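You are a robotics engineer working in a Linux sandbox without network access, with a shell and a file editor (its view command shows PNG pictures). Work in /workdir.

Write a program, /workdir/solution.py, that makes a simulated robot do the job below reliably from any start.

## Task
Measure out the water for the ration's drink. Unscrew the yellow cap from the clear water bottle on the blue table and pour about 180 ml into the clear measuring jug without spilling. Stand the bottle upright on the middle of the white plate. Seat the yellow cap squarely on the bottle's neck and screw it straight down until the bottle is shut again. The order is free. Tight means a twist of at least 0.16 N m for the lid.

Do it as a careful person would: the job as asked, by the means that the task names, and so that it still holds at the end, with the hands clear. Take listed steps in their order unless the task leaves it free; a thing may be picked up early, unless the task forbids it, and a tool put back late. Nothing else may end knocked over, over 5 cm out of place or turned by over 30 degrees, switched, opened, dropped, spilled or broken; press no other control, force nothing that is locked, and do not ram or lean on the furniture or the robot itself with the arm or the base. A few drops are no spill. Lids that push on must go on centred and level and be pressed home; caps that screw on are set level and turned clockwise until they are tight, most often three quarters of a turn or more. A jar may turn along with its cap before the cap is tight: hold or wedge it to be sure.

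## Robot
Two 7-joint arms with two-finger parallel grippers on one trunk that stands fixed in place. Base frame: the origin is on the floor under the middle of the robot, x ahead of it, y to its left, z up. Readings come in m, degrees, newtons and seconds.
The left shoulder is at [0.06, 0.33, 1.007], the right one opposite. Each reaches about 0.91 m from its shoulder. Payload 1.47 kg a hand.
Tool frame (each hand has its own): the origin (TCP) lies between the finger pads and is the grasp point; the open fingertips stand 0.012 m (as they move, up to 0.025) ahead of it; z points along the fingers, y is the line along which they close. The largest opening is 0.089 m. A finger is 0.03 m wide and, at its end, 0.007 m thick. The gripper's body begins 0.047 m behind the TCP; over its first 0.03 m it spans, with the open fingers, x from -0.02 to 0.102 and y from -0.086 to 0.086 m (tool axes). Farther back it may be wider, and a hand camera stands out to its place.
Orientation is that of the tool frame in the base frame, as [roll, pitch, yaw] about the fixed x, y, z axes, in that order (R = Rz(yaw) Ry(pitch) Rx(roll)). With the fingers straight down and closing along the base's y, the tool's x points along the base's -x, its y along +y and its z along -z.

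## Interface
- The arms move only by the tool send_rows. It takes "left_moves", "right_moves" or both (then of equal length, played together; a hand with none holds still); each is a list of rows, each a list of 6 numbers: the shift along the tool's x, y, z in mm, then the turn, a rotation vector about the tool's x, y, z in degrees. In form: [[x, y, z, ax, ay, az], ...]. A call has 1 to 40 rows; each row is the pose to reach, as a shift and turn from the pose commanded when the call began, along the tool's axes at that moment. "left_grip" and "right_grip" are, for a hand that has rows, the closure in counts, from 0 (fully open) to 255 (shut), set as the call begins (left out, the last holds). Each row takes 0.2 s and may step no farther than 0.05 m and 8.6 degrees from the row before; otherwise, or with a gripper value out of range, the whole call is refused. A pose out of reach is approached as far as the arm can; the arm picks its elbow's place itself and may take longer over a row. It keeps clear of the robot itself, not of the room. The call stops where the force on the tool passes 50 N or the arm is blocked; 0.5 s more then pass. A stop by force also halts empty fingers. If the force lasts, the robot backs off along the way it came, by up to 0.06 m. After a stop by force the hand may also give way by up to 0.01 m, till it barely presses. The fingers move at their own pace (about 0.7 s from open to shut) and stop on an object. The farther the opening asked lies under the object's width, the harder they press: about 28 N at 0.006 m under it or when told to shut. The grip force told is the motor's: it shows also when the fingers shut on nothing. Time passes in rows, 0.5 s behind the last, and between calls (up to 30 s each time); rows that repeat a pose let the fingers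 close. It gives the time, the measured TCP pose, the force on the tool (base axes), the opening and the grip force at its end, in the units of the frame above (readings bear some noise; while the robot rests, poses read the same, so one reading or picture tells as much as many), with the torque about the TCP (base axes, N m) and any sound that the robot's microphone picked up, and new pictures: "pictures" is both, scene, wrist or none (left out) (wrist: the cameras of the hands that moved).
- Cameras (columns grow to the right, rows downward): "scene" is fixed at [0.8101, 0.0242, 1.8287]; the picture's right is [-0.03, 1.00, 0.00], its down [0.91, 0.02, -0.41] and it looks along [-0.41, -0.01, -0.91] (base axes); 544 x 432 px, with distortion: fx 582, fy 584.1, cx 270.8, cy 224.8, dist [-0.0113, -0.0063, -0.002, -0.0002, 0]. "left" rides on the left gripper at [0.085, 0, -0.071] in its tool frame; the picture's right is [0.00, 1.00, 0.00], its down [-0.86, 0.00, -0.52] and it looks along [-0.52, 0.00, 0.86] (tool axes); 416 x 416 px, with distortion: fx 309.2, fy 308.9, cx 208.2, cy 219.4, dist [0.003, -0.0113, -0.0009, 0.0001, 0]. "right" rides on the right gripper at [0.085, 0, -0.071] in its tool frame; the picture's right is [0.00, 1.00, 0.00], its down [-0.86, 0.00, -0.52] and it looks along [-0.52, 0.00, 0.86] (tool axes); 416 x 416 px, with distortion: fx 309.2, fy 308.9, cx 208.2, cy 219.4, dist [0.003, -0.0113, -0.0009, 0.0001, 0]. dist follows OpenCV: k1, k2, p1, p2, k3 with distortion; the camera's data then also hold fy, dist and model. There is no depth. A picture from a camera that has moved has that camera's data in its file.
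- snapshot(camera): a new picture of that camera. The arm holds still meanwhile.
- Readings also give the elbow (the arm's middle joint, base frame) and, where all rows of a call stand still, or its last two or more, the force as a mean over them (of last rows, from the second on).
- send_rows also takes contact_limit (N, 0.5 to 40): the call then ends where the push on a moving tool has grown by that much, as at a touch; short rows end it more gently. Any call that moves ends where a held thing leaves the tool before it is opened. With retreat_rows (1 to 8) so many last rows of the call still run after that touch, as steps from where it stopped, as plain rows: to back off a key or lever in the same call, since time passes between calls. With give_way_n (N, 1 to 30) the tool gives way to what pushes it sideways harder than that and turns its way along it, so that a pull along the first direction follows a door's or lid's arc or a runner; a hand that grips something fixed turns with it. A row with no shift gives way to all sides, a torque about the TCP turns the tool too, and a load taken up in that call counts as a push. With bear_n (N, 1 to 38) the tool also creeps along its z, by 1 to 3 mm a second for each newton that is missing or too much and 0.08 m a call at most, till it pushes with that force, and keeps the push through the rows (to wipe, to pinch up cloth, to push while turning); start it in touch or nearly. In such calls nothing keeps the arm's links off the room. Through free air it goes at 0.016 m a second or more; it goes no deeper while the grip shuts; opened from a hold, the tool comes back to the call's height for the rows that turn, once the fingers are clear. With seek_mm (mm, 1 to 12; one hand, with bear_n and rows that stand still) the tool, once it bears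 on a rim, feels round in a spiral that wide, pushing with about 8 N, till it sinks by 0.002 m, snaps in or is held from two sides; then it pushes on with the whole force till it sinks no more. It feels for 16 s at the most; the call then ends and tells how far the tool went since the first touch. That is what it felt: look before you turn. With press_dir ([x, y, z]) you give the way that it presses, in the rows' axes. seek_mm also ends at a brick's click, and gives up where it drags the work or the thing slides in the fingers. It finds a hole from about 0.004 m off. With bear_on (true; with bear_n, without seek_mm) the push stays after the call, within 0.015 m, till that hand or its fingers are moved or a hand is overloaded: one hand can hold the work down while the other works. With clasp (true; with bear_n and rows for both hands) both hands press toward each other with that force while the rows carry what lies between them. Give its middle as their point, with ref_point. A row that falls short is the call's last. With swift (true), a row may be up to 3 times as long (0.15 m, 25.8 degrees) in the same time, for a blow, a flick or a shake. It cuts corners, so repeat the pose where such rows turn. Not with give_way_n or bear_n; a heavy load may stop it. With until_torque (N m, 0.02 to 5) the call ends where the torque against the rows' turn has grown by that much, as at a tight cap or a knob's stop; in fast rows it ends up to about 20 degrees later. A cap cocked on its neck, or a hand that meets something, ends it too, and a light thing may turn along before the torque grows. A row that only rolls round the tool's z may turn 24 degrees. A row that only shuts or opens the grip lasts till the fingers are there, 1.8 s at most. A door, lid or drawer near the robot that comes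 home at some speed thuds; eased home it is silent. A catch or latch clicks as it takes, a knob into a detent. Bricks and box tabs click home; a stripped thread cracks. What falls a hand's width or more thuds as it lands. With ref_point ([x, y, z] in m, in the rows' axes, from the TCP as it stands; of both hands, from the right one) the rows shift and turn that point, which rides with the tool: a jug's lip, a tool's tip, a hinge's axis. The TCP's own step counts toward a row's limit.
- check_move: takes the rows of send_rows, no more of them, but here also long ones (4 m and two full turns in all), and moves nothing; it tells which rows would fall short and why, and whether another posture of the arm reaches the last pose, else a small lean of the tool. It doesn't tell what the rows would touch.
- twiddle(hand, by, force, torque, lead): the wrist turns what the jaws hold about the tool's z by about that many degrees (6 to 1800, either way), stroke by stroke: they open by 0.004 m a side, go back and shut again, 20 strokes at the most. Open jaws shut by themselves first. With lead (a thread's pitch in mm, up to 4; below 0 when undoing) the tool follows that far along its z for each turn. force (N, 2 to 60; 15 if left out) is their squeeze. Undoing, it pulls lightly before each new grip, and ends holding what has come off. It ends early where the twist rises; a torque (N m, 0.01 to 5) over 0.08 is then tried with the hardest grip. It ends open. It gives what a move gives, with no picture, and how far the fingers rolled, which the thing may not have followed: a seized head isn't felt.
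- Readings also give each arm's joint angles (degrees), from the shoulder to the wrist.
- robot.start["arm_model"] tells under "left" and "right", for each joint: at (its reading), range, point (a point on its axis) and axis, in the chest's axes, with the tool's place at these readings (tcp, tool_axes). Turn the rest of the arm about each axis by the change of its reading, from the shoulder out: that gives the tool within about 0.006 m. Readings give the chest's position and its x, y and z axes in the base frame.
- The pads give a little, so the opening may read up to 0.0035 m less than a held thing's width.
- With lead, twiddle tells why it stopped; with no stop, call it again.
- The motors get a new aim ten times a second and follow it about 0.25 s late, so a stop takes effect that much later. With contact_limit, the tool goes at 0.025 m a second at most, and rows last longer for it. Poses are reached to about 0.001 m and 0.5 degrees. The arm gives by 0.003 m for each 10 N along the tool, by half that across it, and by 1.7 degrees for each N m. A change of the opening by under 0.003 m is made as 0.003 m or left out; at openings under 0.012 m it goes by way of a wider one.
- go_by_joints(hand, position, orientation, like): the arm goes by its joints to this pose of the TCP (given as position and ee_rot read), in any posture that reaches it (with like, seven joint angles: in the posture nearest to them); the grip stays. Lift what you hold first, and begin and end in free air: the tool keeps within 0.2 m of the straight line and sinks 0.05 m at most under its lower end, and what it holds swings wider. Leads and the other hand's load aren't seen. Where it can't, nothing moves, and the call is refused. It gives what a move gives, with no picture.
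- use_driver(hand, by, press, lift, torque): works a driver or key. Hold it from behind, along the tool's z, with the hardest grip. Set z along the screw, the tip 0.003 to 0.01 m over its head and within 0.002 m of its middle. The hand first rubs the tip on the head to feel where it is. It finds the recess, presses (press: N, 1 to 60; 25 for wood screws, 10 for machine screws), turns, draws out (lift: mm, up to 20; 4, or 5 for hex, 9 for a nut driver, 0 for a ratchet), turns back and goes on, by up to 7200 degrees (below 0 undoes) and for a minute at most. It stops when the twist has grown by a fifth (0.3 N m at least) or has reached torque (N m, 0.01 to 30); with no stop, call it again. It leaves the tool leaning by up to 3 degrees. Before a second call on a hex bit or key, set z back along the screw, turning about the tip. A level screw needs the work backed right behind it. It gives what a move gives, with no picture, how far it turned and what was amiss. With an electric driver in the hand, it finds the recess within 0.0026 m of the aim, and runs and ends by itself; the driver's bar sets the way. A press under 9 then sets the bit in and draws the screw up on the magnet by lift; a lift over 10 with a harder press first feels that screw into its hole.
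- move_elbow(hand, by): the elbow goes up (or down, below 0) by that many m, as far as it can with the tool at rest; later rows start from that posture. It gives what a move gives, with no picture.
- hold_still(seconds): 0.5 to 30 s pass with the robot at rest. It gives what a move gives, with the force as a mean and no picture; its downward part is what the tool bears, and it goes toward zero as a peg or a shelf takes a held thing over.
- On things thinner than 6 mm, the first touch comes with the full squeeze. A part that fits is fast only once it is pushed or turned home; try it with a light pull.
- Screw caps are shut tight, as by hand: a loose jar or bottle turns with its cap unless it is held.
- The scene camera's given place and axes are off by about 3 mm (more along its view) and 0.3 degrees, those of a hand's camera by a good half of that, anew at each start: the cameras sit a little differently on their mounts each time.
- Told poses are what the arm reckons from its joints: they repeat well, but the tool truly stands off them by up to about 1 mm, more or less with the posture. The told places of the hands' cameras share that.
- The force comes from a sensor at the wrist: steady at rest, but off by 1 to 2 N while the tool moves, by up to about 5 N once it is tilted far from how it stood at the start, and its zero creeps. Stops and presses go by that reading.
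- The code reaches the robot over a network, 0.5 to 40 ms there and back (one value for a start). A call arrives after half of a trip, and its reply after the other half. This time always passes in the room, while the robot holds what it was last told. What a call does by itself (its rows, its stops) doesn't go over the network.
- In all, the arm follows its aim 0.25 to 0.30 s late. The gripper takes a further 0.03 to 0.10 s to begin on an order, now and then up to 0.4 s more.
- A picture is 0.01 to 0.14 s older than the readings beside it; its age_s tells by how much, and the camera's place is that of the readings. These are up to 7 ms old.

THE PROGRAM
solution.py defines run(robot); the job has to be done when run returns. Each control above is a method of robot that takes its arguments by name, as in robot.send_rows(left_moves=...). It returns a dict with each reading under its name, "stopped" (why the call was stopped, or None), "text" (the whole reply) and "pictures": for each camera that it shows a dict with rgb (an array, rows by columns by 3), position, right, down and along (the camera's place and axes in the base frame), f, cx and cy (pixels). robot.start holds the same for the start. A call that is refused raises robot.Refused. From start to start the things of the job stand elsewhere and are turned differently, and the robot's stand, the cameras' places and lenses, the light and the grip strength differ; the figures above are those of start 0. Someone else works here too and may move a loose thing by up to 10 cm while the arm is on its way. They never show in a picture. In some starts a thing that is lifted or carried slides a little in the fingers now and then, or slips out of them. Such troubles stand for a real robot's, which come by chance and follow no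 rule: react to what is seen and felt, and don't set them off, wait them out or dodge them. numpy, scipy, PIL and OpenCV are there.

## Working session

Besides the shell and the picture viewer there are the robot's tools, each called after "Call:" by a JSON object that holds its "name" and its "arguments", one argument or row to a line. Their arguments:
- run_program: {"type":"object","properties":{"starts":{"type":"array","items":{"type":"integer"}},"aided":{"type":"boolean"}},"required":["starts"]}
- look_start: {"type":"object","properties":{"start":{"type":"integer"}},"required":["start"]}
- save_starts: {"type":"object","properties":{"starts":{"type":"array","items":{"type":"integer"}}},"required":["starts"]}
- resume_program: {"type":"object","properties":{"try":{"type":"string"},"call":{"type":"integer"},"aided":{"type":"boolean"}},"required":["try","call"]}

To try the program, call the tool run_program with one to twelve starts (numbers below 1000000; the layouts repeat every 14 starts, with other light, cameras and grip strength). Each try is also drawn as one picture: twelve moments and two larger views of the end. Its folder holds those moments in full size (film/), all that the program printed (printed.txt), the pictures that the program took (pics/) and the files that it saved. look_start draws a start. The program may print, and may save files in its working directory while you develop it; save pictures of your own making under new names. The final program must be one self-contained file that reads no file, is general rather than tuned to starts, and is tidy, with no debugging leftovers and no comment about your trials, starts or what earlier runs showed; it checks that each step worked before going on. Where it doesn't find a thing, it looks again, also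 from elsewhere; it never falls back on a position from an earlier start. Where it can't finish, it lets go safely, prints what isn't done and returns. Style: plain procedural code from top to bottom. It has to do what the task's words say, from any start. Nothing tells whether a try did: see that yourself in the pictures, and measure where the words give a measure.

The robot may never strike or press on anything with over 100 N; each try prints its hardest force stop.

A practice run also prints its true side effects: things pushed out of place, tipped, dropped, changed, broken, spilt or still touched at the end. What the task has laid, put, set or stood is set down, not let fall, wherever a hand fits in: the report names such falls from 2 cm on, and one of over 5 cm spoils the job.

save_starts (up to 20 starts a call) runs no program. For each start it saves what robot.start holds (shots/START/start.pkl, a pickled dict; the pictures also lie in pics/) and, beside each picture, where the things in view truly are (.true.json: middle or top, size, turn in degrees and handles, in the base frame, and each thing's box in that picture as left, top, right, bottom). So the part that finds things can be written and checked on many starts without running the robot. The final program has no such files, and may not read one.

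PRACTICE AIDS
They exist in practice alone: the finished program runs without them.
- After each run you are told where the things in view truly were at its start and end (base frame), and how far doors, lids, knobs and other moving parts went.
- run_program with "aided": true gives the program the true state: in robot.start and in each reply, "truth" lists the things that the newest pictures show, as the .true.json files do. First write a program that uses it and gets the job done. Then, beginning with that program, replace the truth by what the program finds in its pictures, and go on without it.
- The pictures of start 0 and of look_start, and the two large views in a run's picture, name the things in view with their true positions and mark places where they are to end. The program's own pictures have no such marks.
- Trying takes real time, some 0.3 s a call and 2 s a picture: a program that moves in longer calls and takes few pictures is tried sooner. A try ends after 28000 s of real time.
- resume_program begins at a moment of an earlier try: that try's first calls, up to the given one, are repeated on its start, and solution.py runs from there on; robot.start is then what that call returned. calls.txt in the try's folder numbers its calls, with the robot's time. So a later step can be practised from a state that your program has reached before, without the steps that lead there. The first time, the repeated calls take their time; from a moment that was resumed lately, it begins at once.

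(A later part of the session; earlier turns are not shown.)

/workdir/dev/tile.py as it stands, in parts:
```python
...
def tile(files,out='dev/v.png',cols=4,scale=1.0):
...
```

Call:
{"name": "run_program", "arguments": {
  "starts": [2009,2010,2011,2012,2013,2014,2015,2016,2017,2018,2019,2020],
  "aided": false
}}

```text
start 2009: the program ran to its end; ended at 352 s after 214 calls; force stops 0; side effects: none; picture: runs/057_start2009/film.png
truly, at the start (base frame, m): water bottle middle [0.619, 0.048, 0.856], turned -159.0 degrees; measuring jug middle [0.536, 0.292, 0.822], turned -137.0 degrees; side plate middle [0.763, -0.189, 0.76], turned 128.0 degrees; lid middle [0.619, 0.048, 0.96], turned -159.0 degrees
truly, at the end (base frame, m): water bottle middle [0.762, -0.189, 0.863], turned 176.0 degrees; measuring jug middle [0.536, 0.292, 0.822], turned -137.0 degrees; side plate middle [0.763, -0.189, 0.76], turned 128.0 degrees; lid middle [0.762, -0.189, 0.966], turned -24.0 degrees
truly, parts that move: dial turns from 0 (shut) to 355 (open) degrees: 0 at the start, 0 to 0 on the way, 0 at the end; kitchen scale tare button slides from 0 (shut) to 2 (open) mm: -0 at the start, -0 to -0 on the way, -0 at the end
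By the bottle's weight, the jug holds 165 ml.
The water is measured out, and the shut bottle stands on the plate.

start 2010: the program ran to its end; ended at 365 s after 225 calls; force stops 0; side effects: none; picture: runs/057_start2010/film.png
truly, at the start (base frame, m): water bottle middle [0.536, -0.078, 0.856], turned -88.0 degrees; measuring jug middle [0.51, 0.283, 0.822], turned -36.0 degrees; side plate middle [0.721, -0.277, 0.76], turned -102.0 degrees; lid middle [0.536, -0.078, 0.96], turned -88.0 degrees
truly, at the end (base frame, m): water bottle middle [0.722, -0.277, 0.863], turned -132.0 degrees; measuring jug middle [0.51, 0.283, 0.822], turned -36.0 degrees; side plate middle [0.721, -0.277, 0.76], turned -102.0 degrees; lid middle [0.722, -0.277, 0.966], turned -51.0 degrees
truly, parts that move: dial turns from 0 (shut) to 355 (open) degrees: 0 at the start, 0 to 0 on the way, 0 at the end; kitchen scale tare button slides from 0 (shut) to 2 (open) mm: -0 at the start, -0 to -0 on the way, -0 at the end
By the bottle's weight, the jug holds 173 ml.
The water is measured out, and the shut bottle stands on the plate.

start 2011: the program ran to its end; ended at 355 s after 206 calls; force stops 0; side effects: none; picture: runs/057_start2011/film.png
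truly, at the start (base frame, m): water bottle middle [0.54, 0.056, 0.856], turned -178.0 degrees; measuring jug middle [0.521, 0.264, 0.822], turned 81.0 degrees; side plate middle [0.641, -0.18, 0.76], turned 45.0 degrees; lid middle [0.54, 0.056, 0.96], turned -178.0 degrees
truly, at the end (base frame, m): water bottle middle [0.641, -0.183, 0.863], turned 159.0 degrees; measuring jug middle [0.591, 0.213, 0.822], turned 79.0 degrees; side plate middle [0.641, -0.18, 0.76], turned 45.0 degrees; lid middle [0.641, -0.183, 0.966], turned 16.0 degrees
truly, parts that move: dial turns from 0 (shut) to 355 (open) degrees: 0 at the start, 0 to 0 on the way, 0 at the end; kitchen scale tare button slides from 0 (shut) to 2 (open) mm: -0 at the start, -0 to -0 on the way, -0 at the end
By the bottle's weight, the jug holds 175 ml.
The water is measured out, and the shut bottle stands on the plate.

start 2012: the program ran to its end; ended at 377 s after 223 calls; force stops 0; side effects: none; picture: runs/057_start2012/film.png
truly, at the start (base frame, m): water bottle middle [0.571, 0.083, 0.856], turned -153.0 degrees; measuring jug middle [0.477, 0.4, 0.822], turned -41.0 degrees; side plate middle [0.774, -0.299, 0.76], turned -44.0 degrees; lid middle [0.571, 0.083, 0.96], turned -153.0 degrees
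truly, at the end (base frame, m): water bottle middle [0.772, -0.297, 0.863], turned 168.0 degrees; measuring jug middle [0.477, 0.4, 0.822], turned -41.0 degrees; side plate middle [0.774, -0.299, 0.76], turned -44.0 degrees; lid middle [0.772, -0.297, 0.966], turned 88.0 degrees
truly, parts that move: dial turns from 0 (shut) to 355 (open) degrees: 0 at the start, 0 to 0 on the way, 0 at the end; kitchen scale tare button slides from 0 (shut) to 2 (open) mm: -0 at the start, -0 to -0 on the way, -0 at the end
By the bottle's weight, the jug holds 175 ml.
The water is measured out, and the shut bottle stands on the plate.

start 2013: the program ran to its end; ended at 359 s after 216 calls; force stops 0; side effects: none; picture: runs/057_start2013/film.png
truly, at the start (base frame, m): water bottle middle [0.518, -0.005, 0.856], turned -7.0 degrees; measuring jug middle [0.391, 0.284, 0.822], turned -134.0 degrees; side plate middle [0.664, -0.213, 0.76], turned -18.0 degrees; lid middle [0.518, -0.005, 0.96], turned -7.0 degrees
truly, at the end (base frame, m): water bottle middle [0.662, -0.212, 0.863], turned -64.0 degrees; measuring jug middle [0.391, 0.284, 0.822], turned -134.0 degrees; side plate middle [0.664, -0.213, 0.76], turned -18.0 degrees; lid middle [0.662, -0.212, 0.966], turned 67.0 degrees
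truly, parts that move: dial turns from 0 (shut) to 355 (open) degrees: 0 at the start, 0 to 0 on the way, 0 at the end; kitchen scale tare button slides from 0 (shut) to 2 (open) mm: -0 at the start, -0 to -0 on the way, -0 at the end
By the bottle's weight, the jug holds 183 ml.
The water is measured out, and the shut bottle stands on the plate.

start 2014: the program ran to its end; ended at 369 s after 215 calls; force stops 0; side effects: none; picture: runs/057_start2014/film.png
truly, at the start (base frame, m): water bottle middle [0.559, 0.013, 0.856], turned 20.0 degrees; measuring jug middle [0.507, 0.247, 0.822], turned 36.0 degrees; side plate middle [0.722, -0.236, 0.76], turned 47.0 degrees; lid middle [0.559, 0.013, 0.96], turned 20.0 degrees
truly, at the end (base frame, m): water bottle middle [0.718, -0.237, 0.863], turned -37.0 degrees; measuring jug middle [0.507, 0.247, 0.822], turned 36.0 degrees; side plate middle [0.722, -0.236, 0.76], turned 47.0 degrees; lid middle [0.718, -0.237, 0.966], turned 131.0 degrees
truly, parts that move: dial turns from 0 (shut) to 355 (open) degrees: 0 at the start, 0 to 0 on the way, 0 at the end
By the bottle's weight, the jug holds 178 ml.
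The water is measured out, and the shut bottle stands on the plate.

start 2015: the program ran to its end; ended at 359 s after 223 calls; force stops 0; side effects: none; picture: runs/057_start2015/film.png
truly, at the start (base frame, m): water bottle middle [0.517, -0.12, 0.856], turned -94.0 degrees; measuring jug middle [0.618, 0.09, 0.822], turned 42.0 degrees; side plate middle [0.66, -0.233, 0.76], turned -136.0 degrees; lid middle [0.517, -0.12, 0.96], turned -94.0 degrees
truly, at the end (base frame, m): water bottle middle [0.661, -0.228, 0.863], turned -104.0 degrees; measuring jug middle [0.618, 0.09, 0.822], turned 42.0 degrees; side plate middle [0.66, -0.233, 0.76], turned -136.0 degrees; lid middle [0.661, -0.228, 0.966], turned 44.0 degrees
truly, parts that move: dial turns from 0 (shut) to 355 (open) degrees: 0 at the start, 0 to 0 on the way, 0 at the end
By the bottle's weight, the jug holds 174 ml.
The water is measured out, and the shut bottle stands on the plate.

start 2016: the program ran to its end; ended at 356 s after 208 calls; force stops 0; side effects: none; picture: runs/057_start2016/film.png
truly, at the start (base frame, m): water bottle middle [0.52, -0.004, 0.856], turned 85.0 degrees; measuring jug middle [0.545, 0.196, 0.822], turned -82.0 degrees; side plate middle [0.644, -0.185, 0.76], turned -137.0 degrees; lid middle [0.52, -0.004, 0.96], turned 85.0 degrees
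truly, at the end (base frame, m): water bottle middle [0.643, -0.184, 0.863], turned 29.0 degrees; measuring jug middle [0.545, 0.196, 0.822], turned -81.0 degrees; side plate middle [0.644, -0.185, 0.76], turned -137.0 degrees; lid middle [0.643, -0.184, 0.966], turned -113.0 degrees
truly, parts that move: dial turns from 0 (shut) to 355 (open) degrees: 0 at the start, 0 to 0 on the way, 0 at the end; kitchen scale tare button slides from 0 (shut) to 2 (open) mm: -0 at the start, -0 to -0 on the way, -0 at the end
By the bottle's weight, the jug holds 183 ml.
The water is measured out, and the shut bottle stands on the plate.

start 2017: the program ran to its end; ended at 357 s after 219 calls; force stops 0; side effects: none; picture: runs/057_start2017/film.png
truly, at the start (base frame, m): water bottle middle [0.359, -0.219, 0.856], turned -111.0 degrees; measuring jug middle [0.509, -0.004, 0.822], turned 15.0 degrees; side plate middle [0.33, -0.627, 0.76], turned 132.0 degrees; lid middle [0.359, -0.219, 0.96], turned -111.0 degrees
truly, at the end (base frame, m): water bottle middle [0.328, -0.628, 0.863], turned -154.0 degrees; measuring jug middle [0.509, -0.004, 0.822], turned 15.0 degrees; side plate middle [0.33, -0.627, 0.76], turned 132.0 degrees; lid middle [0.328, -0.628, 0.966], turned 25.0 degrees
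truly, parts that move: dial turns from 0 (shut) to 355 (open) degrees: 0 at the start, 0 to 0 on the way, 0 at the end; kitchen scale tare button slides from 0 (shut) to 2 (open) mm: -0 at the start, -0 to -0 on the way, -0 at the end
By the bottle's weight, the jug holds 177 ml.
The water is measured out, and the shut bottle stands on the plate.

start 2018: the program ran to its end; ended at 360 s after 214 calls; force stops 0; side effects: none; picture: runs/057_start2018/film.png
truly, at the start (base frame, m): water bottle middle [0.443, -0.014, 0.856], turned -136.0 degrees; measuring jug middle [0.425, 0.318, 0.822], turned -84.0 degrees; side plate middle [0.749, -0.243, 0.76], turned 143.0 degrees; lid middle [0.443, -0.014, 0.96], turned -136.0 degrees
truly, at the end (base frame, m): water bottle middle [0.748, -0.24, 0.863], turned -157.0 degrees; measuring jug middle [0.425, 0.318, 0.822], turned -84.0 degrees; side plate middle [0.749, -0.243, 0.76], turned 143.0 degrees; lid middle [0.748, -0.241, 0.966], turned 143.0 degrees
truly, parts that move: dial turns from 0 (shut) to 355 (open) degrees: 0 at the start, 0 to 0 on the way, 0 at the end; kitchen scale tare button slides from 0 (shut) to 2 (open) mm: -0 at the start, -0 to -0 on the way, -0 at the end
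By the bottle's weight, the jug holds 180 ml.
The water is measured out, and the shut bottle stands on the plate.

start 2019: the program ran to its end; ended at 394 s after 238 calls; force stops 0; side effects: none; picture: runs/057_start2019/film.png
truly, at the start (base frame, m): water bottle middle [0.729, -0.121, 0.856], turned 125.0 degrees; measuring jug middle [0.431, 0.252, 0.822], turned -119.0 degrees; side plate middle [0.787, -0.319, 0.76], turned -21.0 degrees
truly, at the end (base frame, m): water bottle middle [0.789, -0.319, 0.863], turned 105.0 degrees; measuring jug middle [0.431, 0.252, 0.822], turned -119.0 degrees; side plate middle [0.787, -0.319, 0.76], turned -21.0 degrees; lid middle [0.789, -0.319, 0.966], turned 27.0 degrees
truly, parts that move: dial turns from 0 (shut) to 355 (open) degrees: 0 at the start, 0 to 0 on the way, 0 at the end; kitchen scale tare button slides from 0 (shut) to 2 (open) mm: -0 at the start, -0 to -0 on the way, -0 at the end
By the bottle's weight, the jug holds 180 ml.
The water is measured out, and the shut bottle stands on the plate.

start 2020: the program ran to its end; ended at 368 s after 229 calls; force stops 0; side effects: none; picture: runs/057_start2020/film.png
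truly, at the start (base frame, m): water bottle middle [0.59, 0.045, 0.856], turned -149.0 degrees; measuring jug middle [0.434, 0.315, 0.822], turned -11.0 degrees; side plate middle [0.735, -0.231, 0.76], turned -131.0 degrees; lid middle [0.59, 0.045, 0.96], turned -149.0 degrees
truly, at the end (base frame, m): water bottle middle [0.736, -0.231, 0.863], turned -177.0 degrees; measuring jug middle [0.434, 0.315, 0.822], turned -11.0 degrees; side plate middle [0.735, -0.231, 0.76], turned -131.0 degrees; lid middle [0.736, -0.231, 0.966], turned 136.0 degrees
truly, parts that move: dial turns from 0 (shut) to 355 (open) degrees: 0 at the start, 0 to 0 on the way, 0 at the end; kitchen scale tare button slides from 0 (shut) to 2 (open) mm: -0 at the start, -0 to -0 on the way, -0 at the end
By the bottle's weight, the jug holds 180 ml.
The water is measured out, and the shut bottle stands on the plate.
```

View /workdir/runs/057_start2011/film.png

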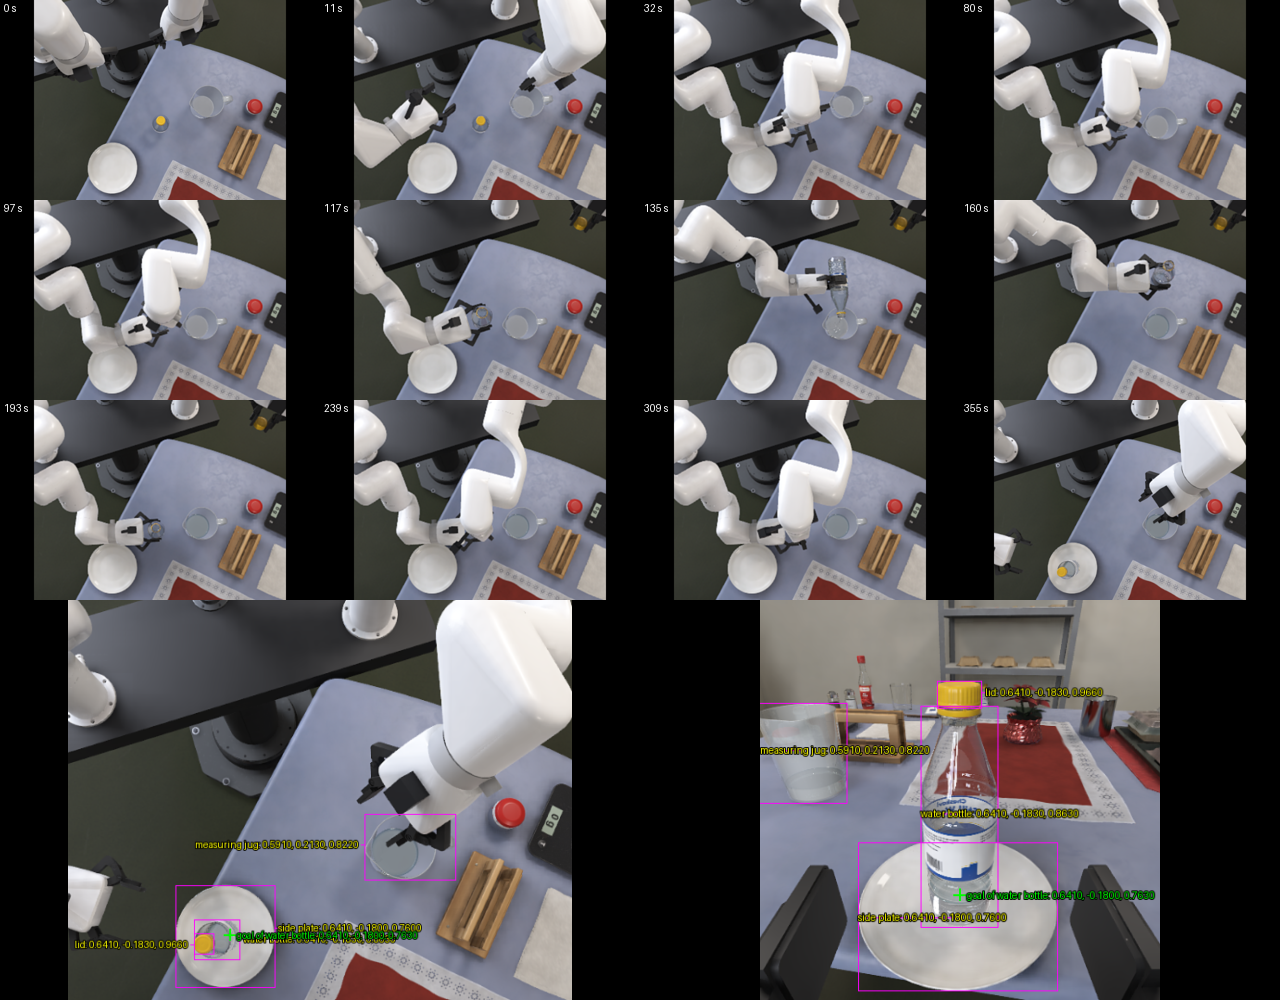

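```bash
cd /workdir; python3 - <<'EOF'
import cv2,glob,numpy as np,sys
sys.path.insert(0,'dev');import tile
ims=[]
for d in sorted(glob.glob('runs/057_*')):
    im=cv2.imread(d+'/film.png')[600:,60:1170]
    im=np.hstack([im[:,:520],im[:,695:1105]]).copy();cv2.putText(im,d[-4:],(10,30),0,1,(0,255,255),2);ims.append(im)
tile.tile(ims,'dev/ends.png',cols=3,scale=0.68)
EOF
ls runs/057_start2011/film runs/057_start2011/pics | tr '\n' ' '
```

```text
runs/057_start2011/film: 00_0s.png 01_11s.png 02_32s.png 03_80s.png 04_97s.png 05_117s.png 06_135s.png 07_160s.png 08_193s.png 09_239s.png 10_309s.png 11_355s.png  runs/057_start2011/pics: 000_left.json 000_left.png 000_right.json 000_right.png 000_scene.json 000_scene.png 001_scene.json 001_scene.png 002_right.json 002_right.png 003_left.json 003_left.png 007_left.json 007_left.png 014_right.json 014_right.png 015_left.json 015_left.png 016_left.json 016_left.png 018_right.json 018_right.png 019_left.json 019_left.png 020_left.json 020_left.png 023_right.json 023_right.png 025_right.json 025_right.png 032_left.json 032_left.png 035_left.json 035_left.png 087_left.json 087_left.png 094_left.json 094_left.png 095_scene.json 095_scene.png 097_left.json 097_left.png 098_scene.json 098_scene.png 099_left.json 099_left.png 142_right.json 142_right.png 144_right.json 144_right.png 184_left.json 184_left.png 186_left.json 186_left.png 187_left.json 187_left.png 229_left.json 229_left.png 236_right.json 236_right.png 237_right.json 237_right.png 
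```

View /workdir/dev/ends.png

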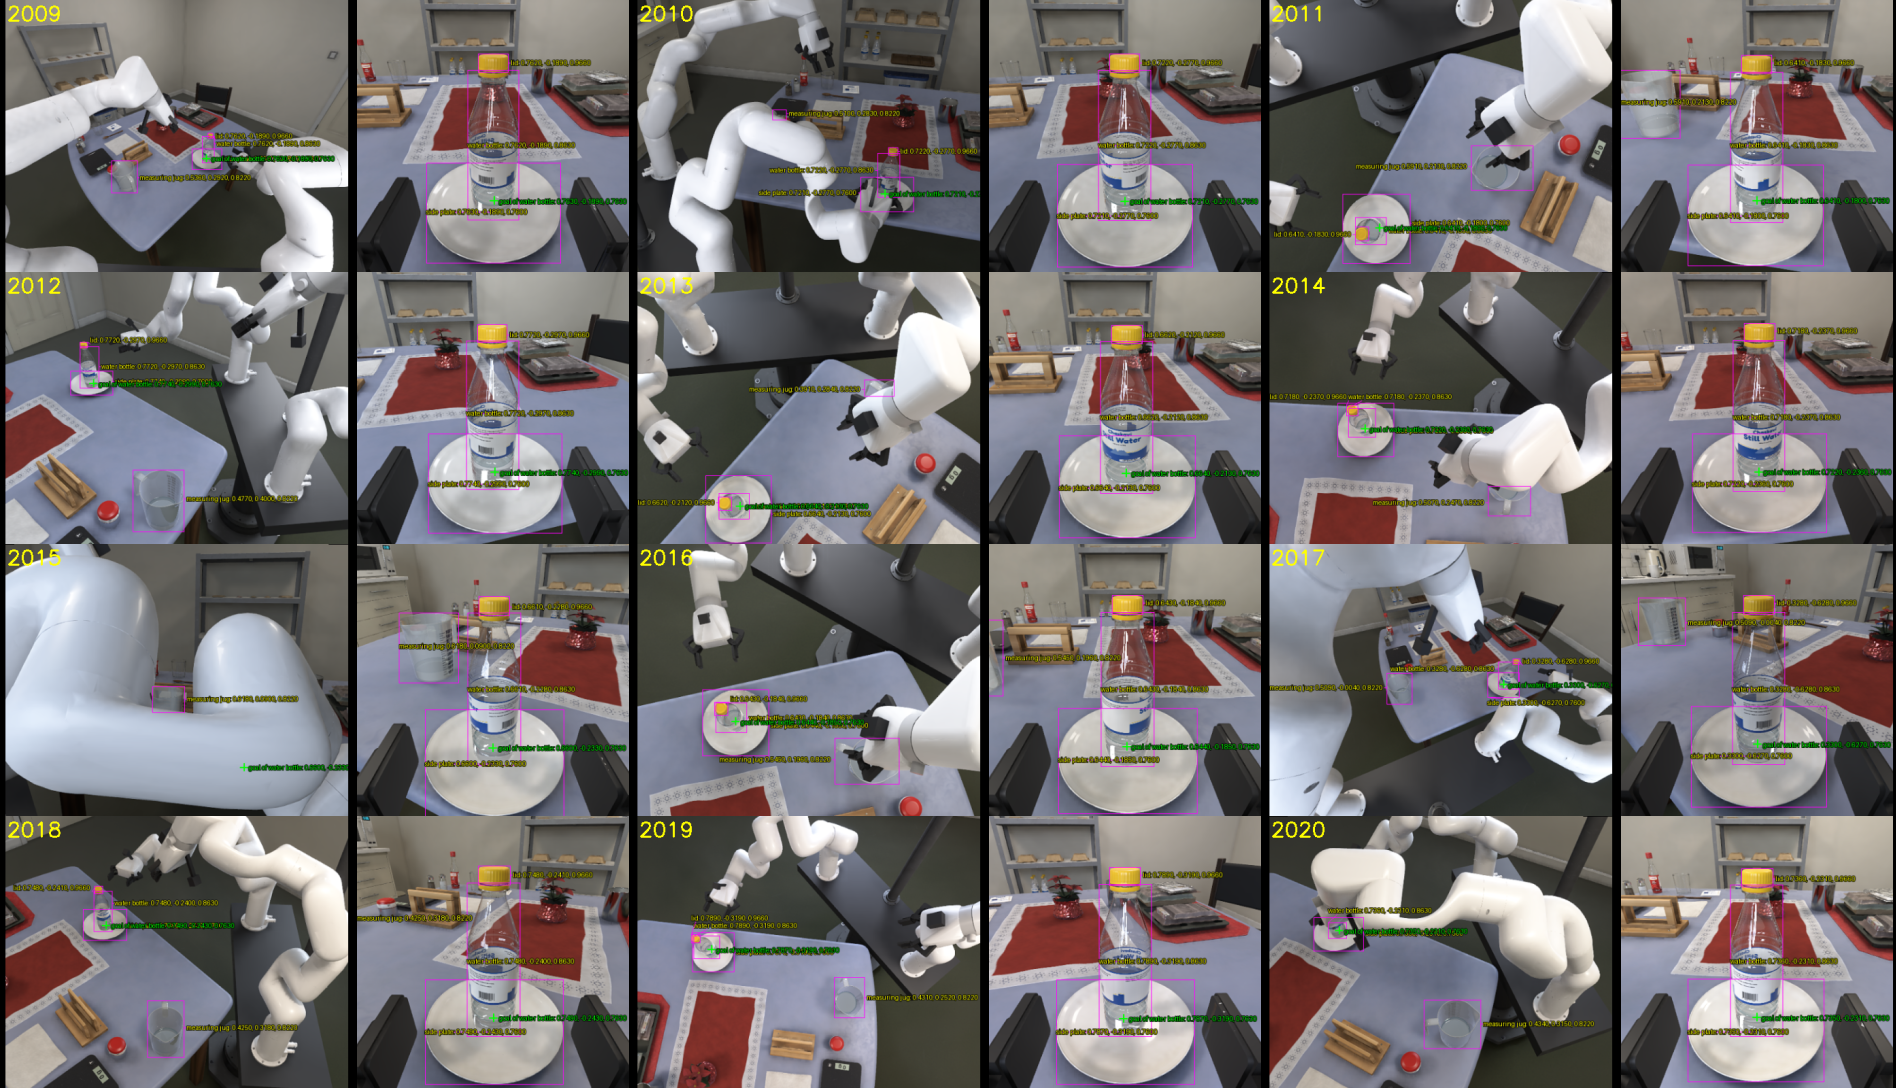

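Call:
{"name": "run_program", "arguments": {
  "starts": [31007,31008,31009,31010,31011,31012,31013,31014,31015,31016,31017,31018],
  "aided": false
}}

```text
start 31007: the program ran to its end; ended at 344 s after 220 calls; force stops 0; side effects: none; picture: runs/058_start31007/film.png
truly, at the start (base frame, m): water bottle middle [0.518, -0.005, 0.856], turned -7.0 degrees; measuring jug middle [0.391, 0.284, 0.822], turned -134.0 degrees; side plate middle [0.664, -0.213, 0.76], turned -18.0 degrees; lid middle [0.518, -0.005, 0.96], turned -7.0 degrees
truly, at the end (base frame, m): water bottle middle [0.663, -0.216, 0.863], turned -64.0 degrees; measuring jug middle [0.391, 0.284, 0.822], turned -134.0 degrees; side plate middle [0.664, -0.213, 0.76], turned -18.0 degrees; lid middle [0.663, -0.216, 0.966], turned -98.0 degrees
truly, parts that move: dial turns from 0 (shut) to 355 (open) degrees: 0 at the start, 0 to 0 on the way, 0 at the end
By the bottle's weight, the jug holds 177 ml.
The water is measured out, and the shut bottle stands on the plate.

start 31008: the program ran to its end; ended at 385 s after 215 calls; force stops 0; side effects: none; picture: runs/058_start31008/film.png
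truly, at the start (base frame, m): water bottle middle [0.559, 0.013, 0.856], turned 20.0 degrees; measuring jug middle [0.507, 0.247, 0.822], turned 36.0 degrees; side plate middle [0.722, -0.235, 0.76], turned 47.0 degrees; lid middle [0.559, 0.013, 0.96], turned 20.0 degrees
truly, at the end (base frame, m): water bottle middle [0.72, -0.235, 0.863], turned -37.0 degrees; measuring jug middle [0.507, 0.247, 0.822], turned 37.0 degrees; side plate middle [0.722, -0.235, 0.76], turned 47.0 degrees; lid middle [0.72, -0.235, 0.966], turned 135.0 degrees
truly, parts that move: dial turns from 0 (shut) to 355 (open) degrees: 0 at the start, 0 to 0 on the way, 0 at the end
By the bottle's weight, the jug holds 179 ml.
The water is measured out, and the shut bottle stands on the plate.

start 31009: the program ran to its end; ended at 378 s after 228 calls; force stops 0; side effects: none; picture: runs/058_start31009/film.png
truly, at the start (base frame, m): water bottle middle [0.517, -0.12, 0.856], turned -94.0 degrees; measuring jug middle [0.618, 0.09, 0.822], turned 42.0 degrees; side plate middle [0.66, -0.233, 0.76], turned -136.0 degrees; lid middle [0.517, -0.12, 0.96], turned -94.0 degrees
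truly, at the end (base frame, m): water bottle middle [0.66, -0.233, 0.863], turned -100.0 degrees; measuring jug middle [0.618, 0.09, 0.822], turned 42.0 degrees; side plate middle [0.66, -0.233, 0.76], turned -136.0 degrees; lid middle [0.66, -0.233, 0.966], turned 20.0 degrees
truly, parts that move: dial turns from 0 (shut) to 355 (open) degrees: 0 at the start, 0 to 0 on the way, 0 at the end
By the bottle's weight, the jug holds 191 ml.
The water is measured out, and the shut bottle stands on the plate.

start 31010: the program ran to its end; ended at 354 s after 208 calls; force stops 0; side effects: none; picture: runs/058_start31010/film.png
truly, at the start (base frame, m): water bottle middle [0.52, -0.004, 0.856], turned 85.0 degrees; measuring jug middle [0.545, 0.195, 0.822], turned -82.0 degrees; side plate middle [0.644, -0.185, 0.76], turned -137.0 degrees; lid middle [0.52, -0.004, 0.96], turned 85.0 degrees
truly, at the end (base frame, m): water bottle middle [0.644, -0.184, 0.863], turned 39.0 degrees; measuring jug middle [0.545, 0.195, 0.822], turned -82.0 degrees; side plate middle [0.644, -0.185, 0.76], turned -137.0 degrees; lid middle [0.644, -0.184, 0.966], turned -108.0 degrees
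truly, parts that move: dial turns from 0 (shut) to 355 (open) degrees: 0 at the start, 0 to 0 on the way, 0 at the end; kitchen scale tare button slides from 0 (shut) to 2 (open) mm: -0 at the start, -0 to -0 on the way, -0 at the end
By the bottle's weight, the jug holds 177 ml.
The water is measured out, and the shut bottle stands on the plate.

start 31011: the program ran to its end; ended at 360 s after 220 calls; force stops 0; side effects: none; picture: runs/058_start31011/film.png
truly, at the start (base frame, m): water bottle middle [0.359, -0.219, 0.856], turned -111.0 degrees; measuring jug middle [0.509, -0.004, 0.822], turned 15.0 degrees; side plate middle [0.33, -0.627, 0.76], turned 132.0 degrees; lid middle [0.359, -0.219, 0.96], turned -111.0 degrees
truly, at the end (base frame, m): water bottle middle [0.327, -0.626, 0.863], turned -154.0 degrees; measuring jug middle [0.509, -0.004, 0.822], turned 15.0 degrees; side plate middle [0.33, -0.627, 0.76], turned 132.0 degrees; lid middle [0.327, -0.626, 0.966], turned 12.0 degrees
truly, parts that move: dial turns from 0 (shut) to 355 (open) degrees: 0 at the start, 0 to 0 on the way, 0 at the end; kitchen scale tare button slides from 0 (shut) to 2 (open) mm: -0 at the start, -0 to -0 on the way, -0 at the end
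By the bottle's weight, the jug holds 177 ml.
The water is measured out, and the shut bottle stands on the plate.

start 31012: the program ran to its end; ended at 353 s after 216 calls; force stops 0; side effects: none; picture: runs/058_start31012/film.png
truly, at the start (base frame, m): water bottle middle [0.443, -0.014, 0.856], turned -136.0 degrees; measuring jug middle [0.425, 0.318, 0.822], turned -84.0 degrees; side plate middle [0.749, -0.243, 0.76], turned 143.0 degrees; lid middle [0.443, -0.014, 0.96], turned -136.0 degrees
truly, at the end (base frame, m): water bottle middle [0.749, -0.246, 0.863], turned -158.0 degrees; measuring jug middle [0.425, 0.318, 0.822], turned -84.0 degrees; side plate middle [0.749, -0.243, 0.76], turned 143.0 degrees; lid middle [0.749, -0.246, 0.966], turned 141.0 degrees
truly, parts that move: dial turns from 0 (shut) to 355 (open) degrees: 0 at the start, 0 to 0 on the way, 0 at the end; kitchen scale tare button slides from 0 (shut) to 2 (open) mm: -0 at the start, -0 to -0 on the way, -0 at the end
By the bottle's weight, the jug holds 182 ml.
The water is measured out, and the shut bottle stands on the plate.

start 31013: the program ran to its end; ended at 402 s after 241 calls; force stops 0; side effects: none; picture: runs/058_start31013/film.png
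truly, at the start (base frame, m): water bottle middle [0.729, -0.121, 0.856], turned 125.0 degrees; measuring jug middle [0.431, 0.252, 0.822], turned -119.0 degrees; side plate middle [0.787, -0.319, 0.76], turned -21.0 degrees; lid middle [0.729, -0.121, 0.96], turned 125.0 degrees
truly, at the end (base frame, m): water bottle middle [0.785, -0.317, 0.863], turned 106.0 degrees; measuring jug middle [0.431, 0.252, 0.822], turned -119.0 degrees; side plate middle [0.787, -0.319, 0.76], turned -21.0 degrees; lid middle [0.785, -0.317, 0.966], turned 34.0 degrees
truly, parts that move: dial turns from 0 (shut) to 355 (open) degrees: 0 at the start, 0 to 0 on the way, 0 at the end; kitchen scale tare button slides from 0 (shut) to 2 (open) mm: -0 at the start, -0 to -0 on the way, -0 at the end
By the bottle's weight, the jug holds 180 ml.
The water is measured out, and the shut bottle stands on the plate.

start 31014: the program ran to its end; ended at 380 s after 221 calls; force stops 0; side effects: none; picture: runs/058_start31014/film.png
truly, at the start (base frame, m): water bottle middle [0.59, 0.045, 0.856], turned -149.0 degrees; measuring jug middle [0.434, 0.315, 0.822], turned -11.0 degrees; side plate middle [0.735, -0.231, 0.76], turned -131.0 degrees; lid middle [0.59, 0.045, 0.96], turned -149.0 degrees
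truly, at the end (base frame, m): water bottle middle [0.735, -0.232, 0.863], turned 173.0 degrees; measuring jug middle [0.434, 0.315, 0.822], turned -11.0 degrees; side plate middle [0.735, -0.231, 0.76], turned -131.0 degrees; lid middle [0.735, -0.232, 0.966], turned 124.0 degrees
truly, parts that move: dial turns from 0 (shut) to 355 (open) degrees: 0 at the start, 0 to 0 on the way, 0 at the end; kitchen scale tare button slides from 0 (shut) to 2 (open) mm: -0 at the start, -0 to -0 on the way, -0 at the end
By the bottle's weight, the jug holds 182 ml.
The water is measured out, and the shut bottle stands on the plate.

start 31015: the program ran to its end; ended at 385 s after 225 calls; force stops 0; side effects: none; picture: runs/058_start31015/film.png
truly, at the start (base frame, m): water bottle middle [0.559, -0.066, 0.856], turned 42.0 degrees; measuring jug middle [0.504, 0.232, 0.822], turned -165.0 degrees; side plate middle [0.842, -0.325, 0.76], turned 17.0 degrees; lid middle [0.559, -0.066, 0.96], turned 42.0 degrees
truly, at the end (base frame, m): water bottle middle [0.839, -0.316, 0.863], turned -14.0 degrees; measuring jug middle [0.504, 0.232, 0.822], turned -165.0 degrees; side plate middle [0.842, -0.325, 0.76], turned 17.0 degrees; lid middle [0.839, -0.316, 0.966], turned 116.0 degrees
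truly, parts that move: dial turns from 0 (shut) to 355 (open) degrees: 0 at the start, 0 to 0 on the way, 0 at the end
By the bottle's weight, the jug holds 179 ml.
The water is measured out, and the shut bottle stands on the plate.

start 31016: the program ran to its end; ended at 409 s after 247 calls; force stops 0; side effects: none; picture: runs/058_start31016/film.png
truly, at the start (base frame, m): water bottle middle [0.402, -0.421, 0.856], turned 132.0 degrees; measuring jug middle [0.513, -0.041, 0.822], turned -38.0 degrees; side plate middle [0.319, -0.669, 0.76], turned 138.0 degrees; lid middle [0.402, -0.421, 0.96], turned 132.0 degrees
truly, at the end (base frame, m): water bottle middle [0.313, -0.662, 0.863], turned 112.0 degrees; measuring jug middle [0.513, -0.041, 0.822], turned -38.0 degrees; side plate middle [0.319, -0.669, 0.76], turned 138.0 degrees; lid middle [0.313, -0.662, 0.966], turned 5.0 degrees; dial middle [0.68, -0.1, 0.798], turned to 0.0 degrees (shut 0.0, open 355.0)
truly, parts that move: dial turns from 0 (shut) to 355 (open) degrees: 0 at the start, 0 to 0 on the way, 0 at the end
By the bottle's weight, the jug holds 186 ml.
The water is measured out, and the shut bottle stands on the plate.

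start 31017: the program ran to its end; ended at 436 s after 276 calls; force stops 0; side effects: none; picture: runs/058_start31017/film.png
truly, at the start (base frame, m): water bottle middle [0.619, 0.048, 0.856], turned -159.0 degrees; measuring jug middle [0.536, 0.292, 0.822], turned -137.0 degrees; side plate middle [0.763, -0.189, 0.76], turned 128.0 degrees; lid middle [0.619, 0.048, 0.96], turned -159.0 degrees
truly, at the end (base frame, m): water bottle middle [0.765, -0.19, 0.863], turned 176.0 degrees; measuring jug middle [0.536, 0.292, 0.822], turned -137.0 degrees; side plate middle [0.763, -0.189, 0.76], turned 128.0 degrees; lid middle [0.765, -0.19, 0.966], turned 118.0 degrees
truly, parts that move: dial turns from 0 (shut) to 355 (open) degrees: 0 at the start, 0 to 0 on the way, 0 at the end; kitchen scale tare button slides from 0 (shut) to 2 (open) mm: -0 at the start, -0 to -0 on the way, -0 at the end
Trouble: the right hand was stopped: stopped in row 7 (right hand): the held thing left the tool; the commanded pose is now the measured one.
Trouble: the bottle slid in the fingers or touched something.
By the bottle's weight, the jug holds 175 ml.
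The water is measured out, and the shut bottle stands on the plate.

start 31018: the program ran to its end; ended at 389 s after 232 calls; force stops 0; side effects: none; picture: runs/058_start31018/film.png
truly, at the start (base frame, m): water bottle middle [0.536, -0.078, 0.856], turned -88.0 degrees; measuring jug middle [0.51, 0.283, 0.822], turned -36.0 degrees; side plate middle [0.721, -0.277, 0.76], turned -102.0 degrees; lid middle [0.536, -0.078, 0.96], turned -88.0 degrees
truly, at the end (base frame, m): water bottle middle [0.72, -0.278, 0.863], turned -120.0 degrees; measuring jug middle [0.51, 0.283, 0.822], turned -36.0 degrees; side plate middle [0.721, -0.277, 0.76], turned -102.0 degrees; lid middle [0.72, -0.278, 0.966], turned -49.0 degrees
truly, parts that move: dial turns from 0 (shut) to 355 (open) degrees: 0 at the start, 0 to 0 on the way, 0 at the end; kitchen scale tare button slides from 0 (shut) to 2 (open) mm: -0 at the start, -0 to -0 on the way, -0 at the end
By the bottle's weight, the jug holds 178 ml.
The water is measured out, and the shut bottle stands on the plate.
```

View /workdir/runs/058_start31017/film.png

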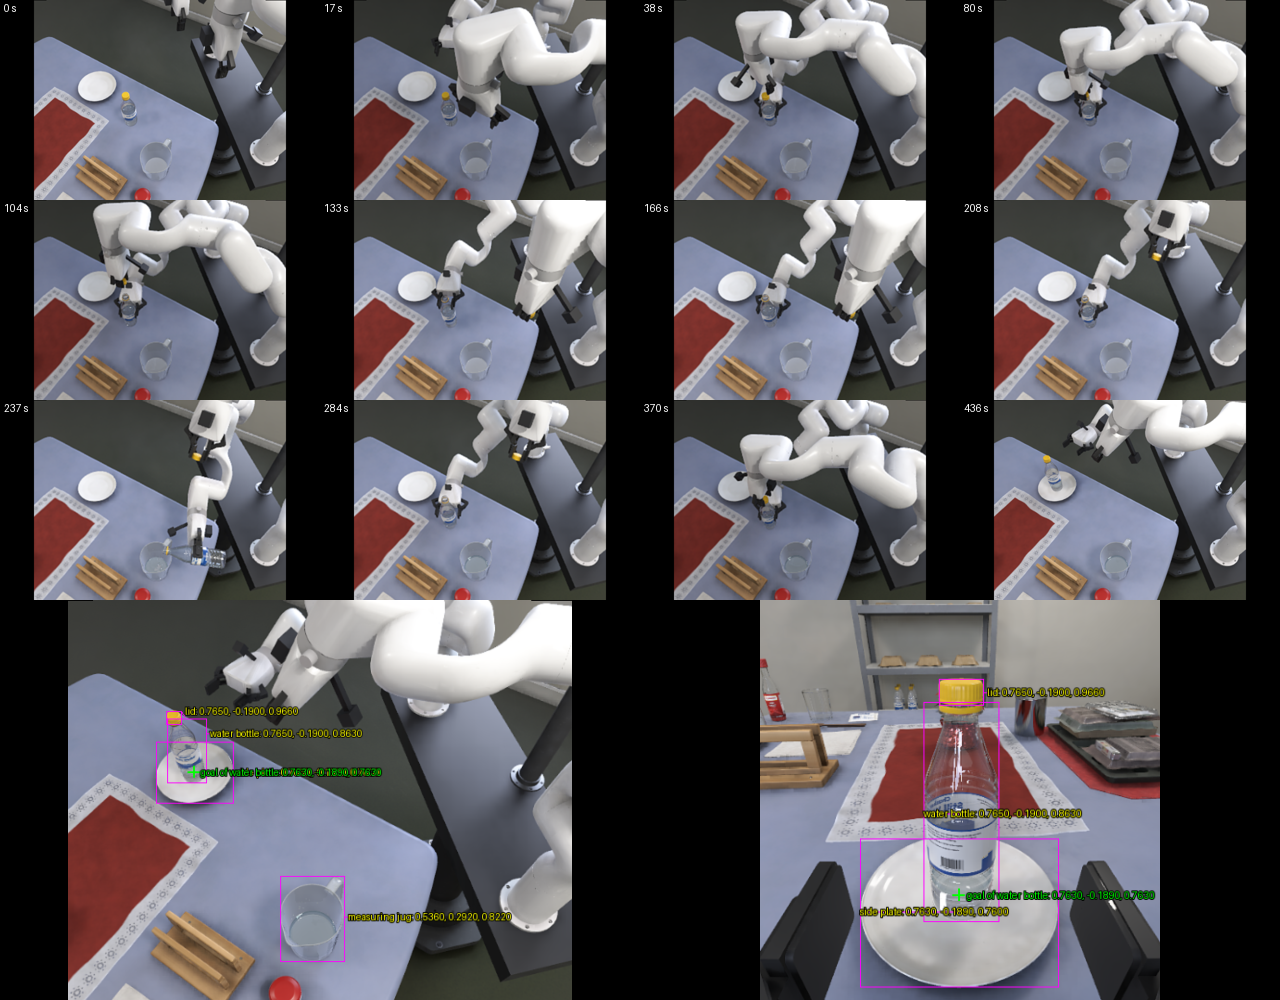

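```bash
cd /workdir; python3 - <<'EOF'
import cv2,glob,numpy as np,sys
sys.path.insert(0,'dev');import tile
ims=[]
for d in sorted(glob.glob('runs/058_*')):
    im=cv2.imread(d+'/film.png')[600:,60:1170]
    im=np.hstack([im[:,:520],im[:,695:1105]]).copy();cv2.putText(im,d[-5:],(10,30),0,1,(0,255,255),2);ims.append(im)
tile.tile(ims,'dev/ends.png',cols=3,scale=0.68)
EOF
ls runs/058_start31017/pics/*.png | xargs -n1 basename | tr '\n' ' '; echo; awk '{printf "%s:%s:%s ", $1,$2,substr($4,1,4)}' runs/058_start31017/calls.txt | fold -w 200; cmp solution.py dev/final_v3.py && echo same
```

```text
000_left.png 000_right.png 000_scene.png 001_scene.png 002_right.png 003_left.png 009_left.png 018_right.png 019_left.png 020_left.png 023_right.png 024_left.png 025_scene.png 026_left.png 028_right.png 030_right.png 038_left.png 041_left.png 095_left.png 116_right.png 119_right.png 167_left.png 174_left.png 175_scene.png 177_left.png 178_scene.png 179_left.png 216_right.png 218_right.png 259_left.png 261_left.png 262_left.png 306_left.png 312_right.png 313_right.png 
1:0.1:snap 2:0.1:snap 3:0.1:snap 4:4.8:go_b 5:5.9:go_b 6:6.9:go_b 7:8.1:go_b 8:8.1:snap 9:9.6:send 10:10.9:go_b 11:12.1:go_b 12:13.3:go_b 13:14.4:go_b 14:15.6:go_b 15:16.8:go_b 16:16.8:snap 17:17.0:sn
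ap 18:17.1:snap 19:20.0:send 20:20.1:snap 21:20.3:snap 22:20.4:snap 23:20.6:snap 24:22.7:send 25:22.8:snap 26:24.6:send 27:24.6:snap 28:26.2:send 29:27.8:send 30:30.3:go_b 31:31.3:go_b 32:32.9:send 33
:33.0:snap 34:38.5:send 35:38.5:snap 36:40.4:send 37:41.6:send 38:44.6:send 39:45.4:send 40:47.0:send 41:48.2:send 42:49.8:send 43:80.1:twid 44:81.5:send 45:82.9:send 46:83.8:send 47:84.9:hold 48:86.5
:send 49:87.5:hold 50:88.3:send 51:89.9:send 52:90.7:send 53:91.7:hold 54:93.3:send 55:94.3:hold 56:95.1:send 57:96.7:send 58:97.5:send 59:98.5:hold 60:100.5:send 61:101.5:hold 62:102.3:send 63:104.5:
send 64:105.2:send 65:106.3:hold 66:107.9:send 67:108.9:hold 68:109.7:send 69:111.3:send 70:112.1:send 71:113.1:hold 72:114.7:send 73:115.7:hold 74:116.5:send 75:118.1:send 76:120.2:go_b 77:121.2:go_b
 78:123.1:go_b 79:124.2:go_b 80:124.3:snap 81:127.0:send 82:128.7:go_b 83:129.8:go_b 84:132.6:send 85:134.6:send 86:135.4:go_b 87:136.2:go_b 88:138.0:send 89:139.2:send 90:140.0:send 91:140.8:send 92:
141.6:send 93:150.2:send 94:151.6:send 95:153.2:send 96:156.3:send 97:156.4:snap 98:158.1:send 99:158.1:snap 100:159.7:send 101:161.3:send 102:162.1:send 103:163.1:hold 104:164.7:send 105:165.7:hold 1
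06:166.5:send 107:168.1:send 108:168.9:send 109:169.9:hold 110:171.5:send 111:172.5:hold 112:173.3:send 113:174.9:send 114:175.7:send 115:176.7:hold 116:178.3:send 117:179.3:hold 118:180.1:send 119:18
1.7:send 120:182.5:send 121:183.5:hold 122:184.9:send 123:186.0:hold 124:186.8:send 125:188.3:send 126:189.1:send 127:190.2:hold 128:191.7:send 129:192.8:hold 130:193.8:send 131:195.7:send 132:197.2:g
o_b 133:198.4:go_b 134:199.6:go_b 135:200.8:go_b 136:202.0:go_b 137:203.2:go_b 138:204.4:go_b 139:205.6:go_b 140:206.8:go_b 141:208.0:go_b 142:208.1:snap 143:211.6:send 144:215.7:send 145:216.5:send 1
46:218.5:send 147:219.3:send 148:219.3:snap 149:219.6:snap 150:224.7:send 151:224.8:snap 152:225.1:snap 153:225.4:snap 154:226.6:hold 155:227.4:send 156:228.4:hold 157:229.2:send 158:230.2:hold 159:23
1.3:hold 160:232.3:hold 161:233.4:hold 162:234.2:send 163:235.2:hold 164:236.2:hold 165:237.3:hold 166:238.3:hold 167:239.3:hold 168:240.1:send 169:241.2:hold 170:242.2:hold 171:243.2:hold 172:244.3:h
old 173:245.1:send 174:246.1:hold 175:247.2:hold 176:248.2:hold 177:249.2:hold 178:254.6:send 179:255.8:send 180:260.0:send 181:260.8:send 182:262.8:send 183:268.7:send 184:276.6:send 185:278.2:send 1
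86:280.6:send 187:280.6:snap 188:282.3:send 189:282.3:snap 190:283.9:send 191:285.5:send 192:286.3:send 193:287.3:hold 194:288.9:send 195:289.9:hold 196:290.7:send 197:292.3:send 198:293.2:send 199:29
4.3:hold 200:295.6:send 201:296.7:hold 202:297.5:send 203:299.1:send 204:299.8:send 205:300.9:hold 206:302.5:send 207:303.5:hold 208:304.3:send 209:305.9:send 210:306.6:send 211:307.7:hold 212:309.3:s
end 213:310.3:hold 214:311.1:send 215:312.7:send 216:313.6:send 217:314.6:hold 218:316.1:send 219:317.1:hold 220:317.9:send 221:319.2:send 222:320.6:go_b 223:321.8:go_b 224:323.6:go_b 225:324.8:go_b 2
26:326.4:send 227:326.4:snap 228:332.0:send 229:332.0:snap 230:332.1:snap 231:333.7:send 232:337.9:send 233:339.3:send 234:340.1:send 235:340.9:send 236:342.3:send 237:343.5:send 238:370.3:twid 239:37
1.7:send 240:372.9:send 241:374.7:send 242:375.6:send 243:378.9:send 244:379.6:send 245:381.4:send 246:382.6:send 247:383.9:send 248:385.5:send 249:386.3:send 250:387.9:send 251:389.0:go_b 252:390.1:g
o_b 253:392.0:go_b 254:393.0:go_b 255:394.7:send 256:402.9:send 257:403.7:send 258:408.3:send 259:409.1:send 260:411.2:go_b 261:412.4:go_b 262:413.7:go_b 263:414.9:go_b 264:416.1:go_b 265:417.5:go_b 2
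66:418.7:go_b 267:419.9:go_b 268:421.1:go_b 269:422.3:go_b 270:422.3:snap 271:423.1:send 272:430.9:send 273:432.2:send 274:436.0:send 275:436.1:snap 276:436.1:snap same
```

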